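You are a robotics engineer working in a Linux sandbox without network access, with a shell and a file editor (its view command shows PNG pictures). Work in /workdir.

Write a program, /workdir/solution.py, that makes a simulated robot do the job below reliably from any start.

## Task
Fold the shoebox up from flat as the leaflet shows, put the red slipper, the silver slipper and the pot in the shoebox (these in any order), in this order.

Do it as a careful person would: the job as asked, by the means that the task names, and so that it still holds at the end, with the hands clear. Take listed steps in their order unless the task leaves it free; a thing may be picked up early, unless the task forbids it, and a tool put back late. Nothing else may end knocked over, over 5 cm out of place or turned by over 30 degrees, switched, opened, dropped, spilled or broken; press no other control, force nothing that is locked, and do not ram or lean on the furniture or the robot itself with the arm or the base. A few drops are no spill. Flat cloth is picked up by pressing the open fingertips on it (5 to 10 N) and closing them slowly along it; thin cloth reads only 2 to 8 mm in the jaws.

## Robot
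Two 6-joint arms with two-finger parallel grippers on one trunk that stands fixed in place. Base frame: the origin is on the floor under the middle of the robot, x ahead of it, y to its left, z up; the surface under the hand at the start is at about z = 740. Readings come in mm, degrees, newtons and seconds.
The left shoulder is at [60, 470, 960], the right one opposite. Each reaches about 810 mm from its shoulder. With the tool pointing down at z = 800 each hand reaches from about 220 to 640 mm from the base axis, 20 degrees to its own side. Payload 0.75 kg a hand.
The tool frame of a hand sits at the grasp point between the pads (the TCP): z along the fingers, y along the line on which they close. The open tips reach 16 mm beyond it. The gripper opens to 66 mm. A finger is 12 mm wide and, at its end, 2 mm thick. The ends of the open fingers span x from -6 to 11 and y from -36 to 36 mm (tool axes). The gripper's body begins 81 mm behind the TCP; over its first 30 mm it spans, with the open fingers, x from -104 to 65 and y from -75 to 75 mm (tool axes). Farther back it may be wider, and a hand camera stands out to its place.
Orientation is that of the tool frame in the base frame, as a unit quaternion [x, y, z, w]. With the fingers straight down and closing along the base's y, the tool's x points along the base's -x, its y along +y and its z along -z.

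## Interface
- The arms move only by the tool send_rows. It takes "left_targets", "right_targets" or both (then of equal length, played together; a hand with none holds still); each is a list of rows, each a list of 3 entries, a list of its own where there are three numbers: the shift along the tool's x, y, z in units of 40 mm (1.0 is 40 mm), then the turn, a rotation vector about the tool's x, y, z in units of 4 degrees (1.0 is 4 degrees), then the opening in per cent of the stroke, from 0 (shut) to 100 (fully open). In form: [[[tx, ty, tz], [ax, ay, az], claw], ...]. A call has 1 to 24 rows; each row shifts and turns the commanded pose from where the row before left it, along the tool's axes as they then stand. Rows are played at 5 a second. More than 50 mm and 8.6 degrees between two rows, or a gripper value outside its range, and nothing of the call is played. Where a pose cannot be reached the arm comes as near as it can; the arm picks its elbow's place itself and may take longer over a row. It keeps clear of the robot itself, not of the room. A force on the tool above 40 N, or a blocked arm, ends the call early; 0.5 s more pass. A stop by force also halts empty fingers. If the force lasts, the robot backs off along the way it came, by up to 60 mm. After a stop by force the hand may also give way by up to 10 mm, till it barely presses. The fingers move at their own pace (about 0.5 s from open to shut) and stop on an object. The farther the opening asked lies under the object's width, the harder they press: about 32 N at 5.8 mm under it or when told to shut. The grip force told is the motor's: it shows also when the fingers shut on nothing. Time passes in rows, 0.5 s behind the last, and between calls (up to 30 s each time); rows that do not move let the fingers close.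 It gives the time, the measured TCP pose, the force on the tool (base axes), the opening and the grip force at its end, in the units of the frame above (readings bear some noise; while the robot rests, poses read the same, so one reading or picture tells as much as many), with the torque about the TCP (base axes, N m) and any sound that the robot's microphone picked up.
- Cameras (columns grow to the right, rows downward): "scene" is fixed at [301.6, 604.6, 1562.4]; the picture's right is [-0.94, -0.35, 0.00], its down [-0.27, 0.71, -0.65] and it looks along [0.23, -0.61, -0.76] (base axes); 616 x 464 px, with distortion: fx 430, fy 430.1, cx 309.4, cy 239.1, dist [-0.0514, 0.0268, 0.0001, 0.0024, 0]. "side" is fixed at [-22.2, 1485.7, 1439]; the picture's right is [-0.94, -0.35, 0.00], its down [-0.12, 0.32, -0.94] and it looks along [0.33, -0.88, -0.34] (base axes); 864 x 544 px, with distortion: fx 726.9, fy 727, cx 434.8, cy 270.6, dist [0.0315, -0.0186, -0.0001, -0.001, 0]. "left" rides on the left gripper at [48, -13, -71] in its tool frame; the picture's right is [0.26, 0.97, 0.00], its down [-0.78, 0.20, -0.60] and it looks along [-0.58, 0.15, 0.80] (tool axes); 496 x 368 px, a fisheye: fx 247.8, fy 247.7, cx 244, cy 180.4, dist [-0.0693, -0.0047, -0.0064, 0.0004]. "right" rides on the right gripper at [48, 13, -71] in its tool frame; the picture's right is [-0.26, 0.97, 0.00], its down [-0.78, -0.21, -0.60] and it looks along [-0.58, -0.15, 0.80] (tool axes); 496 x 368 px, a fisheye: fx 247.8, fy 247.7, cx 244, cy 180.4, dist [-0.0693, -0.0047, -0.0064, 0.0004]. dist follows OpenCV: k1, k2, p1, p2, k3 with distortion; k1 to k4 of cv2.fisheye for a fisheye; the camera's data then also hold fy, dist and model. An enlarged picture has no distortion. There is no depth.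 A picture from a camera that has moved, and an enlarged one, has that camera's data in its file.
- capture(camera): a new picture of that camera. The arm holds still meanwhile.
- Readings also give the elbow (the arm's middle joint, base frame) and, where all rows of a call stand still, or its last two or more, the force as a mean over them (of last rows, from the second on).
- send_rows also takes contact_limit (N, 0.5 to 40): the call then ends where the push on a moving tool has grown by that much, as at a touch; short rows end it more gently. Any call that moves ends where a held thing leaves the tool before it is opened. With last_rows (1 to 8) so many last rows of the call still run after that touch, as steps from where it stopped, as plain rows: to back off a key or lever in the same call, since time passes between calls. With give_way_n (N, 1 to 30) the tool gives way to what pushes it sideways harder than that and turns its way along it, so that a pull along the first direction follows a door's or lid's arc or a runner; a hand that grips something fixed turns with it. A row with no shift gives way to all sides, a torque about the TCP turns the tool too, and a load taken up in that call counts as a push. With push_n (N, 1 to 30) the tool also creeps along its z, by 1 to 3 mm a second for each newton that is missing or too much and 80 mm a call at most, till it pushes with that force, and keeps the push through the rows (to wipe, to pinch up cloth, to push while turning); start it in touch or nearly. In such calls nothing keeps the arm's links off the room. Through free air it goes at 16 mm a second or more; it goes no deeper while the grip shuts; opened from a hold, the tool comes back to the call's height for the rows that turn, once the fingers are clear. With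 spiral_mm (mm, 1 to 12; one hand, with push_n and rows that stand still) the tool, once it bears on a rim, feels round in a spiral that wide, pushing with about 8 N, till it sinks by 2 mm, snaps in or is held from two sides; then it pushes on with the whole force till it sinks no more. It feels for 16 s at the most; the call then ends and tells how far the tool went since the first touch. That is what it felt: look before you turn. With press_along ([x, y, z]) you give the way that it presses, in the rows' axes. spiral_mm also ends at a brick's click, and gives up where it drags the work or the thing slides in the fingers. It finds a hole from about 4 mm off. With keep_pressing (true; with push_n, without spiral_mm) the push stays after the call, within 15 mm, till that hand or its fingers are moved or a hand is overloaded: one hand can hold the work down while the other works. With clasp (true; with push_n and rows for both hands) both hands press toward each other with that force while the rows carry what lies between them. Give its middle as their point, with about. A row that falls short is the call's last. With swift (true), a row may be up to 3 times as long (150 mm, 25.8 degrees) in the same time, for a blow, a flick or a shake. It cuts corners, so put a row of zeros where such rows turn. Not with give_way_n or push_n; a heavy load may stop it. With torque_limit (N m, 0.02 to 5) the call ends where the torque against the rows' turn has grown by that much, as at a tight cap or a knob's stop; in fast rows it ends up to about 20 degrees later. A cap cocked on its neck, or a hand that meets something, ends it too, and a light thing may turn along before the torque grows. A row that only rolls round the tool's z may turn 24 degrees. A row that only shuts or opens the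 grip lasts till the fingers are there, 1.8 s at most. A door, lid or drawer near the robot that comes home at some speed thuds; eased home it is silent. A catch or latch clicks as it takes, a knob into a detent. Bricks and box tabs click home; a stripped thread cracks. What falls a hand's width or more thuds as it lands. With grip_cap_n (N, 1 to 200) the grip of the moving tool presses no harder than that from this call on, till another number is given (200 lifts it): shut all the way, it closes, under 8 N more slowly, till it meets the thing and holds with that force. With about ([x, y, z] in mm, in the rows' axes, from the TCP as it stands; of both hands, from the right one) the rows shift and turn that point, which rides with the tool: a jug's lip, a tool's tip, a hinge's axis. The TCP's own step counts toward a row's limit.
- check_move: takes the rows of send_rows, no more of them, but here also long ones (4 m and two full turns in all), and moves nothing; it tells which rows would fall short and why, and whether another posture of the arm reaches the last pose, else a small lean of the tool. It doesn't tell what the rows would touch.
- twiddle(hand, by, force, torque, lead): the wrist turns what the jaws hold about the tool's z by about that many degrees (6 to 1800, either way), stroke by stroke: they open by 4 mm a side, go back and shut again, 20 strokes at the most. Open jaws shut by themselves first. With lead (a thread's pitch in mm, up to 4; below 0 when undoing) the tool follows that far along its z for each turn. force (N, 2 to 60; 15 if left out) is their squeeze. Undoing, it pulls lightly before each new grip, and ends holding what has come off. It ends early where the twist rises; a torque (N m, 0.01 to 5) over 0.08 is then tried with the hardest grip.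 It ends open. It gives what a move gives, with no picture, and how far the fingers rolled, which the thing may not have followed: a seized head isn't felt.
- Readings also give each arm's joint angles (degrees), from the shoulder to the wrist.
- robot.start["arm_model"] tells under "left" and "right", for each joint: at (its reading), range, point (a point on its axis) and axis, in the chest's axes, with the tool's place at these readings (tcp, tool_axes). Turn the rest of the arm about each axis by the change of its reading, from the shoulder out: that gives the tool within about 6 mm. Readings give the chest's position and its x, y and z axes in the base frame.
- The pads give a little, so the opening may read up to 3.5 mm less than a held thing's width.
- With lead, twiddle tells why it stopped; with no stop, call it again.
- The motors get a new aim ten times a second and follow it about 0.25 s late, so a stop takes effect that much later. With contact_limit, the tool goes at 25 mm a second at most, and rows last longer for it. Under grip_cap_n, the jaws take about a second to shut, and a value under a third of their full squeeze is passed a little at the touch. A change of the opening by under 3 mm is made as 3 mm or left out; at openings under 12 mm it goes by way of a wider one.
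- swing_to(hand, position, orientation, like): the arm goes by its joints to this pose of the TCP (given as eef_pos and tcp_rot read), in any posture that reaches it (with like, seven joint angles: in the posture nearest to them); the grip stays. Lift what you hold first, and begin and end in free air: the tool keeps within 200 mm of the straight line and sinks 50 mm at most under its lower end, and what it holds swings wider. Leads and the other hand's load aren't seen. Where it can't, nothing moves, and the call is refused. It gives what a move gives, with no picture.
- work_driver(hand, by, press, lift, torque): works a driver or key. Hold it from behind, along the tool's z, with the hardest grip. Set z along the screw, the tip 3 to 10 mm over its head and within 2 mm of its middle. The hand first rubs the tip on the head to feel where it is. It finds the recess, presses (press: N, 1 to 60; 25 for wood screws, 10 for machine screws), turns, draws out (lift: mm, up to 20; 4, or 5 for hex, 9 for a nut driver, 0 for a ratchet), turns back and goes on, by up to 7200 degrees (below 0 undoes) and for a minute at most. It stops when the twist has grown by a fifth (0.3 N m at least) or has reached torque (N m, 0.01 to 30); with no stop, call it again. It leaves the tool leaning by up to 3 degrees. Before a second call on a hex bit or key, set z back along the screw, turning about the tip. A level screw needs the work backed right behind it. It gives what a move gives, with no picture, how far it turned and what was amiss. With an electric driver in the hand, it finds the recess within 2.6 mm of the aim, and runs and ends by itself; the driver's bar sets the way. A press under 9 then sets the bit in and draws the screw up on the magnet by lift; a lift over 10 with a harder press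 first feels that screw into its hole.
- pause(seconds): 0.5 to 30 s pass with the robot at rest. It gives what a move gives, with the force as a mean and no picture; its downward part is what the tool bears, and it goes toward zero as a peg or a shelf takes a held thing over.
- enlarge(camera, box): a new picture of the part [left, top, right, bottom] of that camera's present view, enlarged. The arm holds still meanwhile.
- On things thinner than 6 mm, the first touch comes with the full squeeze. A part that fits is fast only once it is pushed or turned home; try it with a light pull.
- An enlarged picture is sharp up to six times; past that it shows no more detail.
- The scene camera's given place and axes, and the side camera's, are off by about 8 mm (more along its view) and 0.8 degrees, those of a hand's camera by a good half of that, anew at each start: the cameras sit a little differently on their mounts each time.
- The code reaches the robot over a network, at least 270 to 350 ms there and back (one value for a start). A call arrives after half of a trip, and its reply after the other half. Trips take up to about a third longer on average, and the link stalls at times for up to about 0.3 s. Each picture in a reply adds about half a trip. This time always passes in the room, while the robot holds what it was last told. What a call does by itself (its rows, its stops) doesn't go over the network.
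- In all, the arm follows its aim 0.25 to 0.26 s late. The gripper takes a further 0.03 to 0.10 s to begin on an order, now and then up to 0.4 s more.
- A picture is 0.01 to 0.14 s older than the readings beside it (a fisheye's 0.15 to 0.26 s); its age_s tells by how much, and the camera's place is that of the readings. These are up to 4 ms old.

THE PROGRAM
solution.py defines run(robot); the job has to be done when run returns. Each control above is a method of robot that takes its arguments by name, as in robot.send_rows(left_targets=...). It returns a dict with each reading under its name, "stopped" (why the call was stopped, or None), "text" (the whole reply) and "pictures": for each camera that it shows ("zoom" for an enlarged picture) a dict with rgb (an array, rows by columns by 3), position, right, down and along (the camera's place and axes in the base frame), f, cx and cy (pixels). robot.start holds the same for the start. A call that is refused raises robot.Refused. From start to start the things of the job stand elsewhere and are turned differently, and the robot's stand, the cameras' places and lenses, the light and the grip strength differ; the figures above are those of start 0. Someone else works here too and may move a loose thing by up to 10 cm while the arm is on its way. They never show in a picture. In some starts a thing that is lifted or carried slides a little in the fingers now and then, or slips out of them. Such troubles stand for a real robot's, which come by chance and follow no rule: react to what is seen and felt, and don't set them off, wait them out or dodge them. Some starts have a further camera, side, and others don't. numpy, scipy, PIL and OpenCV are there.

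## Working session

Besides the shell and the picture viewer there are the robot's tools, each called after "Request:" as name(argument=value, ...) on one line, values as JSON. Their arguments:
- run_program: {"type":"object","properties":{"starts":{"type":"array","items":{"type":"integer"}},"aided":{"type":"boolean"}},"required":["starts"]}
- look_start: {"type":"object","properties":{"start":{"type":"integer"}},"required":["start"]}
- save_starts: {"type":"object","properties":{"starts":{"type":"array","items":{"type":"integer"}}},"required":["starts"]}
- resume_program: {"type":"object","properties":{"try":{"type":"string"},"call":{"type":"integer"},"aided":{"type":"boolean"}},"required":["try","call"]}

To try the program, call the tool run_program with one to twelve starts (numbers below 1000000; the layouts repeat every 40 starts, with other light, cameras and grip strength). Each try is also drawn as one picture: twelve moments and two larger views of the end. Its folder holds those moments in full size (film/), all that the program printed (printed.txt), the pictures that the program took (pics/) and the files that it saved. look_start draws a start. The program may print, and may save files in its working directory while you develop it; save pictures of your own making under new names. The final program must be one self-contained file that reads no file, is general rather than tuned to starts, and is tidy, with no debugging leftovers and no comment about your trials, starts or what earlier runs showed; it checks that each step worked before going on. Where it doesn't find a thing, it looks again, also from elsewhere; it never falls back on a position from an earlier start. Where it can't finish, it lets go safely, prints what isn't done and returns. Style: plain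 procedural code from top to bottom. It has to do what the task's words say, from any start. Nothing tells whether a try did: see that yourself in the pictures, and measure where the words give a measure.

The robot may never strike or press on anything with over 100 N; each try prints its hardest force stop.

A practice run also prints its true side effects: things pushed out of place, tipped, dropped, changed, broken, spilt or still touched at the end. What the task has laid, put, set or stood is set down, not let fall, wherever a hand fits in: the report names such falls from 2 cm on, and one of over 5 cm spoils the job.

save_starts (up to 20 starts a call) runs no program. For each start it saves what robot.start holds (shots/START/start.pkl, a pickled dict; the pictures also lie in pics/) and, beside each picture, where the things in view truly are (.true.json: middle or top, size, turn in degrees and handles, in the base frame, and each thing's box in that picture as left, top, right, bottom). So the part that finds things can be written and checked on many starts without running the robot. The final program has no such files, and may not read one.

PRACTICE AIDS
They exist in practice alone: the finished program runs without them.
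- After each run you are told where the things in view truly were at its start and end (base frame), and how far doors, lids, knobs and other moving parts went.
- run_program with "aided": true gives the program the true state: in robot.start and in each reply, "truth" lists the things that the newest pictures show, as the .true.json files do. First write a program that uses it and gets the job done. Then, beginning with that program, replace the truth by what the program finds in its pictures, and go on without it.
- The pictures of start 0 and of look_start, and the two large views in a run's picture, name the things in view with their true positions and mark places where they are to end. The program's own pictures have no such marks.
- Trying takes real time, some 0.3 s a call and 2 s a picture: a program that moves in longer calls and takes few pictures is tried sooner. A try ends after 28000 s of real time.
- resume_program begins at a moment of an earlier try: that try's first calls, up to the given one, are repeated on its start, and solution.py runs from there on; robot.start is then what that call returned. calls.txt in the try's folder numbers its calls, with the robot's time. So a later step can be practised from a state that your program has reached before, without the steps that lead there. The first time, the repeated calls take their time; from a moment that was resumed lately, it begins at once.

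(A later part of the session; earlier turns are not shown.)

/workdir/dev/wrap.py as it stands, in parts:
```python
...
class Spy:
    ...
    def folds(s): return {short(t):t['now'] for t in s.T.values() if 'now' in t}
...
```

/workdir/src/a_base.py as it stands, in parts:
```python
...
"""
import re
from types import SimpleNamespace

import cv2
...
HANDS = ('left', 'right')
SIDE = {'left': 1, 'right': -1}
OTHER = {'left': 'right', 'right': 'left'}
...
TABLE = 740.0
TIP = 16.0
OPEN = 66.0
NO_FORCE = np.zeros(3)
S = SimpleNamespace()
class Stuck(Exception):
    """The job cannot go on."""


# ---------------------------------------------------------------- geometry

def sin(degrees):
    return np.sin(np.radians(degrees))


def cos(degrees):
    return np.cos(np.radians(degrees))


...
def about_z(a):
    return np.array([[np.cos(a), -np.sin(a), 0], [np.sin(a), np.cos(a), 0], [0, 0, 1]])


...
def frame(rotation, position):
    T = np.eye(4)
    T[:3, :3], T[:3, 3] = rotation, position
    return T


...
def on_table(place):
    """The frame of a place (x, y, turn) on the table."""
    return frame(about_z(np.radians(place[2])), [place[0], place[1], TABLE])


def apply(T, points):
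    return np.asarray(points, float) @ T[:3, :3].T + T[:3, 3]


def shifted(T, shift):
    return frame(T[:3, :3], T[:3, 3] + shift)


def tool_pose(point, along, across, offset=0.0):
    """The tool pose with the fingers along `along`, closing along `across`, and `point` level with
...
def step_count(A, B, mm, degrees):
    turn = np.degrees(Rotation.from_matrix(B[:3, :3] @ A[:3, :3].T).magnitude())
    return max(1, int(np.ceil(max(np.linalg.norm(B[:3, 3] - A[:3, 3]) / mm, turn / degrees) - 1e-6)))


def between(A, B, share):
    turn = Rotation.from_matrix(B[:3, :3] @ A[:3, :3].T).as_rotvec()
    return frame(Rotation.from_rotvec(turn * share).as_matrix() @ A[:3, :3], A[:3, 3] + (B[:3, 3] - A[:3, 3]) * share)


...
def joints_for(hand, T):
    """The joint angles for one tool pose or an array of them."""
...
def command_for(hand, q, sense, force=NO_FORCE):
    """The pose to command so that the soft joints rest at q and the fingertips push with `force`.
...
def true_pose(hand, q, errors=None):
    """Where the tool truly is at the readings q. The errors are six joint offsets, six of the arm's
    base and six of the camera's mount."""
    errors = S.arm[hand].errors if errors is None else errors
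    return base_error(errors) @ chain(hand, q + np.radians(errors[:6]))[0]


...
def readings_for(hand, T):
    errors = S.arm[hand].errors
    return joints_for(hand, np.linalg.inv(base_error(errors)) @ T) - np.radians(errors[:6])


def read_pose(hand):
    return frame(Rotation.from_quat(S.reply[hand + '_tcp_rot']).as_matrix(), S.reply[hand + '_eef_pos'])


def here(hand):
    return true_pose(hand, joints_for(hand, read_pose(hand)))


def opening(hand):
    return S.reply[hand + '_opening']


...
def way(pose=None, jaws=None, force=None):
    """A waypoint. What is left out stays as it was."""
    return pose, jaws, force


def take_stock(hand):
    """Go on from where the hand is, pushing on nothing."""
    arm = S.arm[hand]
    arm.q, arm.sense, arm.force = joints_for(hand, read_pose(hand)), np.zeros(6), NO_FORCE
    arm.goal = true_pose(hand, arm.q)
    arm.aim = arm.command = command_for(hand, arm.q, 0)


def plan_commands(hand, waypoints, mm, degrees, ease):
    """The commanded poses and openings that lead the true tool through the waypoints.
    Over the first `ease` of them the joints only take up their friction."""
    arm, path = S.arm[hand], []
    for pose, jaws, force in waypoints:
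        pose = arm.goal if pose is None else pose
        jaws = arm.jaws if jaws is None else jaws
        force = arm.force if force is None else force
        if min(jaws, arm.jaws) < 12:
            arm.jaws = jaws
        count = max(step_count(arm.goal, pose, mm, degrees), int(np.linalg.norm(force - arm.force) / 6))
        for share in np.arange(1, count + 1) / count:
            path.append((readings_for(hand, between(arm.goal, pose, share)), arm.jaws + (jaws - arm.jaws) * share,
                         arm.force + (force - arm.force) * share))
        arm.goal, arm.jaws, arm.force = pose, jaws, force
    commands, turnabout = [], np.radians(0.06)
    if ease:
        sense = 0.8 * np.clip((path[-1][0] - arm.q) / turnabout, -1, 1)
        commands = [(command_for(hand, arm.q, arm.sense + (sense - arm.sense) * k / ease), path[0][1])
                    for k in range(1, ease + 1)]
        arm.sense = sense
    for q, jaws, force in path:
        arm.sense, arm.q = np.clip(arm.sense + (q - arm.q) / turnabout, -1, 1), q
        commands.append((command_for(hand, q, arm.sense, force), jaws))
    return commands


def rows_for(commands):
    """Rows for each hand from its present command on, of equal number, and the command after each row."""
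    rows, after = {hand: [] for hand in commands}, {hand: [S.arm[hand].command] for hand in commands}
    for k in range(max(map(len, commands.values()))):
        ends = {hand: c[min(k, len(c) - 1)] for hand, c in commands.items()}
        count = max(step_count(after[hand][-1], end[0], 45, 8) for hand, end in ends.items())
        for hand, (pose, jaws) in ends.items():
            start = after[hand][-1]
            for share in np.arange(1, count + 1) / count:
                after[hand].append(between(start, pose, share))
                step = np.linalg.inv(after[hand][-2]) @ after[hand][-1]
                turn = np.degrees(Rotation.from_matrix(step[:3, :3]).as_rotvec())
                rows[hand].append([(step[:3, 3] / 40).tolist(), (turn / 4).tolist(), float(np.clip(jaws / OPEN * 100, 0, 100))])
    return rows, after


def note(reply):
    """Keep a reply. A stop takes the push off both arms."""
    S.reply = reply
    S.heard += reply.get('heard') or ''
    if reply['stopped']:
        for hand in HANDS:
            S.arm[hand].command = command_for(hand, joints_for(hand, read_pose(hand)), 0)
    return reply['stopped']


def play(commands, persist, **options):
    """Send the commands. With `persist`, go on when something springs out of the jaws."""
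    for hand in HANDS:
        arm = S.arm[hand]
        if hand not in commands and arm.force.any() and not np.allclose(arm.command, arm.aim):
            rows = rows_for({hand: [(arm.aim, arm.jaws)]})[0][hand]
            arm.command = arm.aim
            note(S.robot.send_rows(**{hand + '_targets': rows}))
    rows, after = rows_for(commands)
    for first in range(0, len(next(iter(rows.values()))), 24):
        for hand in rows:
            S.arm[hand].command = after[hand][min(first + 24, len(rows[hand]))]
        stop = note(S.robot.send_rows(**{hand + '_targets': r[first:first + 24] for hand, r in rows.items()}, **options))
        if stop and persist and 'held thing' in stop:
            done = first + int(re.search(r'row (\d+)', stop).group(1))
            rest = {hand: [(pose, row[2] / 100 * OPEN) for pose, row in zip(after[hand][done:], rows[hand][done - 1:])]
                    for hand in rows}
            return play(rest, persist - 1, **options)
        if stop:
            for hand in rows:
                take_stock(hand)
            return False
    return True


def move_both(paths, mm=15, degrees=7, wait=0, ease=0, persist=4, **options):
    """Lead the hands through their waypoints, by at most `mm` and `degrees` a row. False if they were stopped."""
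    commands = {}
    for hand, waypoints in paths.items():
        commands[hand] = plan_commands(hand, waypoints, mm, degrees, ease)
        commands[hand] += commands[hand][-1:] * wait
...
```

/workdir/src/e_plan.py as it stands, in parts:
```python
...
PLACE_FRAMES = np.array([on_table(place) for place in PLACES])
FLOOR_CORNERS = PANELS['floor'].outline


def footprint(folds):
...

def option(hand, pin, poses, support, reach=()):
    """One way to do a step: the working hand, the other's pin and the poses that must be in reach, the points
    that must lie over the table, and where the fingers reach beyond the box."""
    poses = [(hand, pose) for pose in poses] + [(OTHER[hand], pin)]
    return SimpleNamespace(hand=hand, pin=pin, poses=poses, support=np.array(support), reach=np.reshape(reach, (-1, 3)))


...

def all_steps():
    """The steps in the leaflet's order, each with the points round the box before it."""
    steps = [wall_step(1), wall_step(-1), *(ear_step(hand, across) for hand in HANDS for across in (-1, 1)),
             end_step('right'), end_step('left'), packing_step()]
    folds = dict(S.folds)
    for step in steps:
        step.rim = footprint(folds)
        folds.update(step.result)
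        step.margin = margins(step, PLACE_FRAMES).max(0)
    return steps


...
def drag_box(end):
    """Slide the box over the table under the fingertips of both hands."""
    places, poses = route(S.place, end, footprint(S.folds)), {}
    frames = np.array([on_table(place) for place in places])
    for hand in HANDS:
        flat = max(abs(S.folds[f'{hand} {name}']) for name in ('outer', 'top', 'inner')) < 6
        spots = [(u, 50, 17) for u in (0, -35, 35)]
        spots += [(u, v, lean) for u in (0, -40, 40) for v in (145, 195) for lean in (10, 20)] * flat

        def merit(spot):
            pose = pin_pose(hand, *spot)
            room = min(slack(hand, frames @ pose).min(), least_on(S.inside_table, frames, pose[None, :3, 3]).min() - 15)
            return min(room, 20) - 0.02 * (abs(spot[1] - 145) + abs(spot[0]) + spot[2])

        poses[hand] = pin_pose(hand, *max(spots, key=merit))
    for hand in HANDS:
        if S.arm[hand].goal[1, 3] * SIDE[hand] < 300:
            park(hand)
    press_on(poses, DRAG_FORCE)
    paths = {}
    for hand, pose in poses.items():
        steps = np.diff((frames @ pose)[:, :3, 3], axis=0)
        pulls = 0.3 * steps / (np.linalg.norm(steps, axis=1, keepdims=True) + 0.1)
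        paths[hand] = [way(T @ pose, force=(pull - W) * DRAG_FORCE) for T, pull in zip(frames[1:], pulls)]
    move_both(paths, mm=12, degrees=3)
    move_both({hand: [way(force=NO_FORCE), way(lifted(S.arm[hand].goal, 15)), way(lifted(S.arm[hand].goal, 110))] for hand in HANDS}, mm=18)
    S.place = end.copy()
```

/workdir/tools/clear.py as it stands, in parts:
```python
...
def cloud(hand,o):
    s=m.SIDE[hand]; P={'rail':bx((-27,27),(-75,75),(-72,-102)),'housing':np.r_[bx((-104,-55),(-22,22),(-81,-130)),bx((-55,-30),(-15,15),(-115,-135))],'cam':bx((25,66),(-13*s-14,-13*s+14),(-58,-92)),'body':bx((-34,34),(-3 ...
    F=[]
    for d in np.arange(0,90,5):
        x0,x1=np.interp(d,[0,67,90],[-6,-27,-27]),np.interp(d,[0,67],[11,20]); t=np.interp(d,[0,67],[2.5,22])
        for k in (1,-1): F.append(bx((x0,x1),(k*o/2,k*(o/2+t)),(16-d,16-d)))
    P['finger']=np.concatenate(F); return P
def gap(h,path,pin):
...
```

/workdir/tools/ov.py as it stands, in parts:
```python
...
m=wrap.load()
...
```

View /workdir/view/m.png

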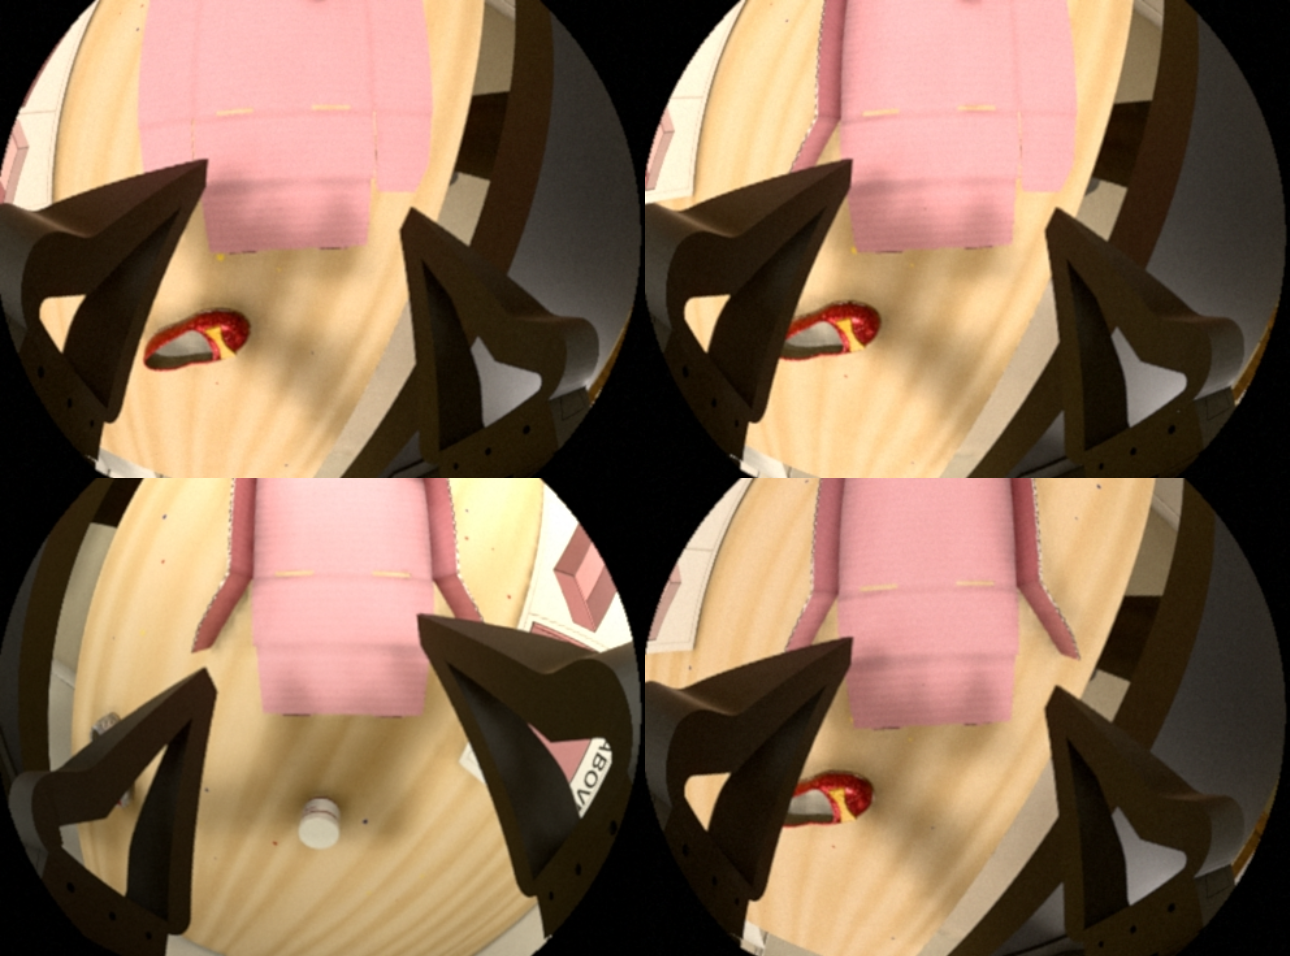

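```bash
cd /workdir; cp -r src /tmp/src_old; python3 - <<'EOF'
import re
p='/workdir/src/a_base.py'; s=open(p).read()
s=s.replace('''    """The job cannot go on."""
''','''    """The job cannot go on."""


class Halted(Exception):
    """A move has ended early."""
''')
s=s.replace('''def plan_commands(hand, waypoints, mm, degrees, ease):
    """The commanded poses and openings that lead the true tool through the waypoints.
    Over the first `ease` of them the joints only take up their friction."""
    arm, path = S.arm[hand], []
''','''def plan_commands(hand, waypoints, mm, degrees):
    """The commanded poses and openings that lead the true tool through the waypoints."""
    arm, commands = S.arm[hand], []
''')
a=s.index("            path.append((readings_for"); b=s.index("def rows_for")
s=s[:a]+'''            q = readings_for(hand, between(arm.goal, pose, share))
            arm.sense, arm.q = np.clip(arm.sense + np.degrees(q - arm.q) / 0.06, -1, 1), q
            commands.append((command_for(hand, q, arm.sense, arm.force + (force - arm.force) * share),
                             arm.jaws + (jaws - arm.jaws) * share))
        arm.goal, arm.jaws, arm.force = pose, jaws, force
    return commands


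'''+s[b:]
a=s.index("def note(reply)"); 
s=s[:a]+'''def note(reply):
    """Keep a reply, and tell why its move ended early. A stop takes the push off both arms."""
    S.reply = reply
    S.heard += reply.get('heard') or ''
    if reply['stopped']:
        for hand in HANDS:
            S.arm[hand].command = command_for(hand, joints_for(hand, read_pose(hand)), 0)
    return reply['stopped'] or ('out of reach' if 'out of reach' in reply['text'] else None)


def play(commands, persist, **options):
    """Send the commands. With `persist`, go on when something springs out of the jaws."""
    for hand in HANDS:
        arm = S.arm[hand]
        if hand not in commands and arm.force.any() and not np.allclose(arm.command, arm.aim):
            rows = rows_for({hand: [(arm.aim, arm.jaws)]})[0][hand]
            arm.command = arm.aim
            if note(S.robot.send_rows(**{hand + '_targets': rows})):
                arm.aim = arm.command
    rows, after = rows_for(commands)
    for first in range(0, len(next(iter(rows.values()))), 24):
        for hand in rows:
            S.arm[hand].command = after[hand][min(first + 24, len(rows[hand]))]
        stop = note(S.robot.send_rows(**{hand + '_targets': r[first:first + 24] for hand, r in rows.items()}, **options))
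        if stop and persist and 'held thing' in stop:
            done = first + int(re.search(r'row (\\d+)', stop).group(1))
            rest = {hand: [(pose, row[2] / 100 * OPEN) for pose, row in zip(after[hand][done:], rows[hand][done - 1:])]
                    for hand in rows}
            return play(rest, persist - 1, **options)
        if stop:
            for hand in rows:
                take_stock(hand)
            raise Halted(stop)


def move_both(paths, mm=15, degrees=7, wait=0, persist=6, **options):
    """Lead the hands through their waypoints, by at most `mm` and `degrees` a row."""
    commands = {}
    for hand, waypoints in paths.items():
        commands[hand] = plan_commands(hand, waypoints, mm, degrees)
        commands[hand] += commands[hand][-1:] * wait
        S.arm[hand].aim = commands[hand][-1][0]
    play(commands, persist, **options)


def move(hand, *waypoints, **options):
    move_both({hand: waypoints}, **options)


def swing(hand, T):
    """Go to T through free air by the joints. False if the robot finds no way."""
    arm = S.arm[hand]
    q = readings_for(hand, T)
    sense = np.clip(np.degrees(q - arm.q) / 0.5, -1, 1)
    command = command_for(hand, q, sense)
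    try:
        reply = S.robot.swing_to(hand=hand, position=command[:3, 3].tolist(), like=np.insert(np.degrees(q), 2, 0).tolist(),
                                 orientation=Rotation.from_matrix(command[:3, :3]).as_quat().tolist())
    except S.robot.Refused:
        return False
    arm.q, arm.sense, arm.goal, arm.force, arm.command, arm.aim = q, sense, T, NO_FORCE, command, command
    if note(reply):
        take_stock(hand)
        return False
    return True


def lifted(T, height):
    """T, raised if need be so that its fingertips are `height` over the table."""
    return shifted(T, W * max(0, TABLE + TIP + height - T[2, 3]))


def rise(hand, height=110):
    """Stop pushing and lift the fingertips to this height."""
    arm = S.arm[hand]
    for _ in range(3):
        if arm.goal[2, 3] < TABLE + TIP + height - 1 or arm.force.any():
            with suppress(Halted):
                move(hand, way(force=NO_FORCE), way(lifted(arm.goal, 20)), way(lifted(arm.goal, height)), mm=22)


def let_go(hand, jaws=30):
    """Open the jaws where they are, and rise."""
    with suppress(Halted):
        move(hand, way(jaws=max(jaws, opening(hand)), force=NO_FORCE), wait=2, grip_cap_n=200)
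    rise(hand)


def rest_pose(hand):
    return tool_pose([330, 380 * SIDE[hand], TABLE + 220], -W, V)


def travel(hand, T, jaws=None, height=110):
    """Rise, and swing to a pose over T."""
    rise(hand, height)
    if jaws is not None and abs(jaws - S.arm[hand].jaws) > 1:
        move(hand, way(jaws=jaws), grip_cap_n=200)
    if not (swing(hand, lifted(T, height)) or swing(hand, rest_pose(hand)) and swing(hand, lifted(T, height))):
        raise Halted(f'the {hand} arm cannot get to its place')


def park(hand):
    if not np.allclose(S.arm[hand].goal, rest_pose(hand)):
        with suppress(Halted):
            travel(hand, rest_pose(hand))


'''
s=s.replace("import re\n","import re\nfrom contextlib import suppress\n")
s=s.replace("""    arm.goal = true_pose(hand, arm.q)
    arm.aim""","""    arm.goal = true_pose(hand, arm.q)
    arm.aim""")
open(p,'w').write(s)
EOF
cat > src/d_fold.py <<'EOF'
# ---------------------------------------------------------------- folding

WALL_GRIP, EAR_GRIP, EAR_GRIP_HEIGHT = 55.0, 50.0, 40.0
PIN_FORCE, DRAG_FORCE = 20.0, 14.0
OVERBEND = 160.0
# The tips of the inner and the outer finger, as (v, z), that roll an end wall in.
ROLL = (((175, 135), (220, 95)), ((175, 72), (220, 32)), ((135, 74), (180, 30)), ((97, 74), (142, 30)), ((75, 74), (120, 36)),
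        ((62, 66), (108.5, 38)), ((64, 50), (108.5, 32)), ((70, 34), (108, 24)), ((82, 20), (107.5, 18)),
        ((84.7, 6.5), (109.5, 10)))


def jaw_pose(hand, out, reach, height, jaws, tilt=0):
    """In the box frame: the jaws close along `out`, with the outer fingertip at this reach and height, lower by `tilt`."""
    along, across = -W * cos(tilt) - out * sin(tilt), out * cos(tilt) - W * sin(tilt)
    way_round = np.sign(np.cross(across, along) @ (-SIDE[hand] * V if out[0] else -U))
    tip = out * reach + W * height + V * SIDE[hand] * WALL_GRIP * abs(out[0])
    return tool_pose(tip, along, across * way_round, way_round * jaws / 2)


def pin_pose(hand, u, v, lean, roll):
    """In the box frame: shut fingers on the flat card, leaning to their own side, the camera toward the other."""
    s = SIDE[hand]
    return tool_pose([u, v * s, CARD + 6 * sin(lean)], -W * cos(lean) - V * s * sin(lean), V * sin(roll) - U * s * cos(roll))


def panel_pose(hand, out, hinge, angle, jaws, under=1.0):
    """The outer fingertip behind a panel that stands at this angle, at least `under` below its edge."""
    if angle > 84:
        return jaw_pose(hand, out, hinge + 44 * cos(angle) + sin(angle) - 1, 44 * sin(angle) - cos(angle) + 1, jaws)
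    tilt, under = np.interp(angle, [45, 84], [8, 0]), max(under, np.interp(angle, [45, 84], [0, 13]))
    inset = np.interp(angle, [0, 20, 70, 84], [1, 3, 3, 1.5]) + under * sin(tilt)
    return jaw_pose(hand, out, hinge + WALL * cos(angle) - inset, WALL * sin(angle) - under, jaws, tilt)


def ear_pose(hand, across, angle, turn=None):
    """The jaws astride an ear that stands at this angle."""
    s = SIDE[hand]
    swung, turned = (about_z(np.radians(a) * across * s) for a in (angle, angle if turn is None else turn))
    grip = [across * HALF_WIDTH, s * EAR_HINGE, EAR_GRIP_HEIGHT] + swung @ [across, s * EAR_GRIP, 0]
    return tool_pose(grip, -W, turned @ U * across * s)


def roll_pose(hand, inner, outer):
    """The pose and the opening that put the fingertips at these places."""
    along, up = np.subtract(outer, inner)
    jaws = np.hypot(along, up)
    return jaw_pose(hand, V * SIDE[hand], *outer, jaws, np.degrees(np.arctan2(-up, along))), jaws


def at_box(pose=None, jaws=None, force=None):
    """A waypoint given in the box frame."""
    box = on_table(S.place)
    return way(None if pose is None else box @ pose, jaws, None if force is None else box[:3, :3] @ force)


def fingertip(hand, out):
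    """Where the outer fingertip is, as its distance along `out` and its height."""
    tips = apply(np.linalg.inv(on_table(S.place)) @ here(hand), [[0, side * opening(hand) / 2, TIP] for side in (1, -1)])
    tip = max(tips, key=lambda tip: tip @ out)
    return tip @ out, tip[2]


def astray(hand):
    return np.linalg.norm(here(hand)[:3, 3] - S.arm[hand].goal[:3, 3])


def press_on(poses, force):
    """Set shut fingers on the box and keep them pressing."""
    targets = {hand: on_table(S.place) @ pose for hand, pose in poses.items()}
    targets = {hand: T for hand, T in targets.items() if not S.arm[hand].force.any() or step_count(S.arm[hand].goal, T, 10, 5) > 1}
    for hand, T in targets.items():
        travel(hand, T, 3)
    if targets:
        move_both({hand: [way(shifted(T, W * 15))] for hand, T in targets.items()}, mm=20)
        move_both({hand: [way(T), way(force=-W * force)] for hand, T in targets.items()}, mm=5)


def meet_edge(hand, out, edge, jaws, tilt):
    """Set the outer fingertip on the table beside a raw edge and slide it against that edge."""
    def at(beyond, height, force=None):
        return at_box(jaw_pose(hand, out, edge + beyond, height, jaws, tilt), jaws, force)

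    move(hand, at(8, 6), mm=18, degrees=4)
    move(hand, at(7, 0), at(7, 0, -7 * W), at(6, 0, -5 * W), at(-2, 0, -5 * W - 10 * out), mm=2.5)
    if fingertip(hand, out)[0] > edge + 0.5:
        move(hand, at(-3, 0, -3 * W - 13 * out), wait=1)
    return at(-1, 0, -9 * W - 7 * out)


def loosen_edge(hand, out, edge):
    """Rock the hand over onto its inner fingertip, so that the outer one takes the flat edge up a little
    by friction. Let go, the edge stays a hair over the table, which gives the finger a hold under it."""
    jaws = OPEN - 4
    travel(hand, at_box(jaw_pose(hand, out, edge + 8, 0, jaws, 4))[0], jaws)
    pressed = meet_edge(hand, out, edge, jaws, 4)
    rocked = [at_box(jaw_pose(hand, out, edge - 1, max(0, CARD - jaws * sin(tilt)), jaws, tilt)) for tilt in (1.5, -1.7)]
    move(hand, pressed, *rocked, degrees=0.7)
    move(hand, way(jaws=OPEN, force=NO_FORCE), way(), at_box(jaw_pose(hand, out, edge + 8, 6, OPEN)), mm=5)


def raise_panel(hand, out, hinge, first, last):
    """Get the outer fingertip behind a panel that stands at the first angle, and swing it up to the last."""
    first = np.clip(first, 1, 84)
    edge, under = hinge + WALL * cos(first), min(WALL * sin(first), 14)
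    if first < 8:
        loosen_edge(hand, out, edge)
    else:
        beside = at_box(jaw_pose(hand, out, edge + 10, WALL * sin(first) - under, OPEN, 8 * cos(first)))
        travel(hand, beside[0], OPEN)
        move(hand, beside)
    if under < 14:
        move(hand, meet_edge(hand, out, edge, OPEN, 8), at_box(force=-7 * out))

    def at(angle):
        jaws = np.interp(angle - max(first, 35), [0, 45], [OPEN, 26])
        push = W * min(0.2 * angle, 3) * cos(angle) - out * np.interp(angle, [45, 84, 160], [7, 3, 1])
        return at_box(panel_pose(hand, out, hinge, angle, jaws, under), jaws, push)

    angles = [first + 1.2]
    while angles[-1] < last:
        angles.append(min(last, angles[-1] + np.clip(angles[-1] / 6, 1.2, 8)))
    move(hand, *map(at, angles), mm=12)


def fold_wall(hand, across):
    """Raise a long wall and crease it so far that it springs back to upright."""
    name, out = WALL_NAME[across], U * across
    angle = S.folds[name]
    top = S.creased[name] = min(170, S.creased[name] + (90 - angle) / 0.75) if angle > 70 else OVERBEND
    raise_panel(hand, out, HALF_WIDTH, angle, top)
    push = 4
    for _ in range(5):
        missing = np.degrees(np.arcsin(np.clip((fingertip(hand, out)[1] - 1.9) / 44, -1, 1))) - (180 - top)
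        if missing < 1 or push >= 28:
            break
        push = min(28, push + min(8, 1 + missing))
        move(hand, way(force=-W * push), wait=1)
    back = [at_box(panel_pose(hand, out, HALF_WIDTH, a, 26)) for a in np.linspace(top - 10, 85, 8)]
    move(hand, way(force=NO_FORCE), *back, at_box(jaw_pose(hand, out, HALF_WIDTH + 13, 44, 26)), mm=12)


def fold_ear(hand, across):
    """Pinch an ear and turn it in, so far that it springs back to lie across the end."""
    angle = S.folds[f'{hand} {WALL_NAME[across]} ear']
    astride = at_box(ear_pose(hand, across, angle, max(angle, -15)))
    travel(hand, astride[0], 50)
    move(hand, astride)
    angle = max(angle, -15)
    move(hand, at_box(ear_pose(hand, across, angle), 0), mm=8, wait=2, grip_cap_n=200)
    turning = np.r_[np.arange(angle, OVERBEND - 4, 8), OVERBEND, OVERBEND, np.arange(OVERBEND - 7, 95, -7)]
    move(hand, *(at_box(ear_pose(hand, across, a)) for a in turning), at_box(ear_pose(hand, across, 90), 24), way(), mm=12, degrees=8.1)


def raise_end(hand):
    """Stand the end flap up and pull the outer wall up by it."""
    out = V * SIDE[hand]
    outer, bend = S.folds[f'{hand} outer'], S.folds[f'{hand} top'] + S.folds[f'{hand} inner']
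    raise_panel(hand, out, FLAP_EDGE - WALL, 2 * outer + bend, 84)

    def carried(first, last):
        return [at_box(jaw_pose(hand, out, 106 + WALL * cos(a), 36 + WALL * sin(a), 0)) for a in np.linspace(first, last, 9)]

    move(hand, at_box(jaw_pose(hand, out, 167, 36, 14), 14, NO_FORCE), at_box(jaw_pose(hand, out, 163, 36, 0), 0), mm=8, wait=2)
    if opening(hand) < 0.4:
        print('empty pinch', opening(hand))
    move(hand, *carried(0, 88), mm=6)
    move(hand, *carried(88, 50), way(jaws=30), way(), mm=10)
    move(hand, way(shifted(S.arm[hand].goal, W * 45)), mm=12)


def roll_end(hand):
    """Push the outer wall upright, roll the inner wall over the ears and squeeze its tabs home."""
    out = V * SIDE[hand]
    poses = [at_box(*roll_pose(hand, *tips)) for tips in ROLL]
    S.heard = ''
    move(hand, *poses[:2], mm=20, grip_cap_n=200)
    for first, last in ((2, 6), (6, 8), (8, 10)):
        move(hand, *poses[first:last], mm=6, degrees=3)
        if astray(hand) > 14:
            raise Halted('the end wall does not give')
    move(hand, *(at_box(jaw_pose(hand, out, 109, 10, jaws, -8), jaws) for jaws in (21, 17, 13, 0)), mm=2, wait=3)
    move(hand, at_box(jaw_pose(hand, out, 113, 20, 24), 24), mm=12)


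def fold_end(hand, _):
    if S.folds[f'{hand} outer'] < 30:
        raise_end(hand)
    else:
        pose, jaws = roll_pose(hand, *ROLL[0])
        travel(hand, at_box(pose)[0], jaws)
    roll_end(hand)


EOF
python3 - <<'EOF'
p='/workdir/src/e_plan.py'; s=open(p).read()
a=s.index("def option("); b=s.index("def all_steps")
s=s[:a]+'''def options_for(hand, pin, poses, support, reach):
    """The ways to do a step with this hand: the other's pin and the poses that must be in reach, the points
    that must lie over the table, and where the fingers reach beyond the box."""
    pins = [pin_pose(OTHER[hand], *pin, roll) for roll in ROLLS]
    return [SimpleNamespace(hand=hand, pin=pin, poses=[(hand, pose) for pose in poses] + [(OTHER[hand], pin)],
                            support=np.array(support), reach=np.array(reach)) for pin in pins]


def wall_step(across):
    name, out, options = WALL_NAME[across], U * across, []
    for hand, s in SIDE.items():
        poses = [jaw_pose(hand, out, WALL_EDGE + 8, 0, OPEN, 8)] + [panel_pose(hand, out, HALF_WIDTH, a, 26) for a in (90, OVERBEND)]
        tip = out * (WALL_EDGE + 14) + V * s * WALL_GRIP
        options += options_for(hand, (-45 * across, 22, 20), poses, [tip, [-60, 50, 0], [-60, -50, 0]], [tip + out * 5])
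    return SimpleNamespace(name=f'the {name} wall', act=fold_wall, across=across, options=options, bounds={name: (85, 101)},
                           result={name: 90, f'left {name} ear': -35, f'right {name} ear': -35})


def ear_step(hand, across):
    name = f'{hand} {WALL_NAME[across]} ear'
    poses = [ear_pose(hand, across, angle, max(angle, -15)) for angle in (-35, *np.linspace(-15, OVERBEND, 10))]
    options = options_for(hand, (0, 50, 17), poses, FLOOR_CORNERS * 0.8, [poses[0][:3, 3] + U * across * 30])
    return SimpleNamespace(name=f'the {name}', act=fold_ear, across=across, options=options, bounds={name: (60, 115)}, result={name: 82})


def end_step(hand):
    out = V * SIDE[hand]
    poses = [jaw_pose(hand, out, *spot) for spot in ((FLAP_EDGE + 8, 0, OPEN, 8), (106, 93, 0), (109, 10, 25, -8))]
    poses += [roll_pose(hand, *tips)[0] for tips in ROLL]
    tip = out * (FLAP_EDGE + 30)
    options = options_for(hand, (0, 50, 17), poses, [*FLOOR_CORNERS * 0.8, out * (FLAP_EDGE + 8) - U * 10], [tip + U * 25, tip - U * 25])
    result = {f'{hand} outer': 90, f'{hand} top': 90, f'{hand} inner': 90}
    return SimpleNamespace(name=f'the {hand} end wall', act=fold_end, across=0, options=options, result=result,
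                           bounds={name: (75, 105) for name in result})


def packing_step():
    poses = [(hand, tool_pose([0, v * s, 8], -W, V)) for hand, s in SIDE.items() for v in (70, 16)]
    options = [SimpleNamespace(poses=poses, support=FLOOR_CORNERS, reach=np.zeros((0, 3)))]
    return SimpleNamespace(name='packing', options=options, result={})


'''+s[b:]
s=s.replace("FLOOR_CORNERS = PANELS['floor'].outline\n","FLOOR_CORNERS = PANELS['floor'].outline\nROLLS = (0, 40)\n")
s=s.replace("""        spots = [(u, 50, 17) for u in (0, -35, 35)]
        spots += [(u, v, lean) for u in (0, -40, 40) for v in (145, 195) for lean in (10, 20)] * flat
""","""        spots = [(u, 50, 17, roll) for u in (0, -35, 35) for roll in ROLLS]
        spots += [(u, v, lean, roll) for u in (0, -40, 40) for v in (145, 195) for lean in (10, 20) for roll in (0, 45, 90)] * flat
""")
s=s.replace("(abs(spot[1] - 145) + abs(spot[0]) + spot[2])","(abs(spot[1] - 145) + abs(spot[0]) + spot[2] + spot[3] / 10)")
open(p,'w').write(s)
EOF
cat > /tmp/a.py <<'EOF'
import sys; sys.path.insert(0,'/workdir/tools')
from clear import *
h='left'; U,V,W=np.eye(3)
for roll in (0,20,40,60,90):
    r=[]
    for ac in (1,-1):
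        r.append(gap(h,[(m.jaw_pose(h,U*ac,140,0,62,-2),62)]+[(m.panel_pose(h,U*ac,76,a,26),26) for a in range(30,171,20)],m.pin_pose('right',-45*ac,22,20,roll))[0])
    pin=m.pin_pose('right',0,50,17,roll)
    for ac in (1,-1): r.append(gap(h,[(m.ear_pose(h,ac,a),0) for a in range(0,161,10)],pin)[0])
    r.append(gap(h,[m.roll_pose(h,*t) for t in m.ROLL]+[(m.jaw_pose(h,V,109,10,25,-8),25)],pin)[0]); r+= [gap(h,[(m.pin_pose(h,0,50,17,q),3)],pin)[0] for q in (0,40)]
    w=np.concatenate([m.apply(pin,v) for v in cloud('right',3).values()]); w=w[w[:,2]<60]
    w2=np.concatenate([m.apply(m.pin_pose('right',45,22,20,roll),v) for v in cloud('right',3).values()]); w2=w2[w2[:,2]<60]
    print(roll,r,w[:,1].min().round(),w2[:,0].max().round())
EOF
python3 /tmp/a.py
```

```text
0 [13, 13, 11, 9, 17, 17, 24] -94.0 68.0
20 [1, 8, 16, 9, 12, 12, 17] -100.0 75.0
40 [3, 1, 3, 10, 15, 24, 12] -105.0 77.0
60 [1, 1, 4, 1, 8, 14, 23] -101.0 75.0
90 [8, 8, 3, 1, 11, 17, 14] -91.0 71.0
```

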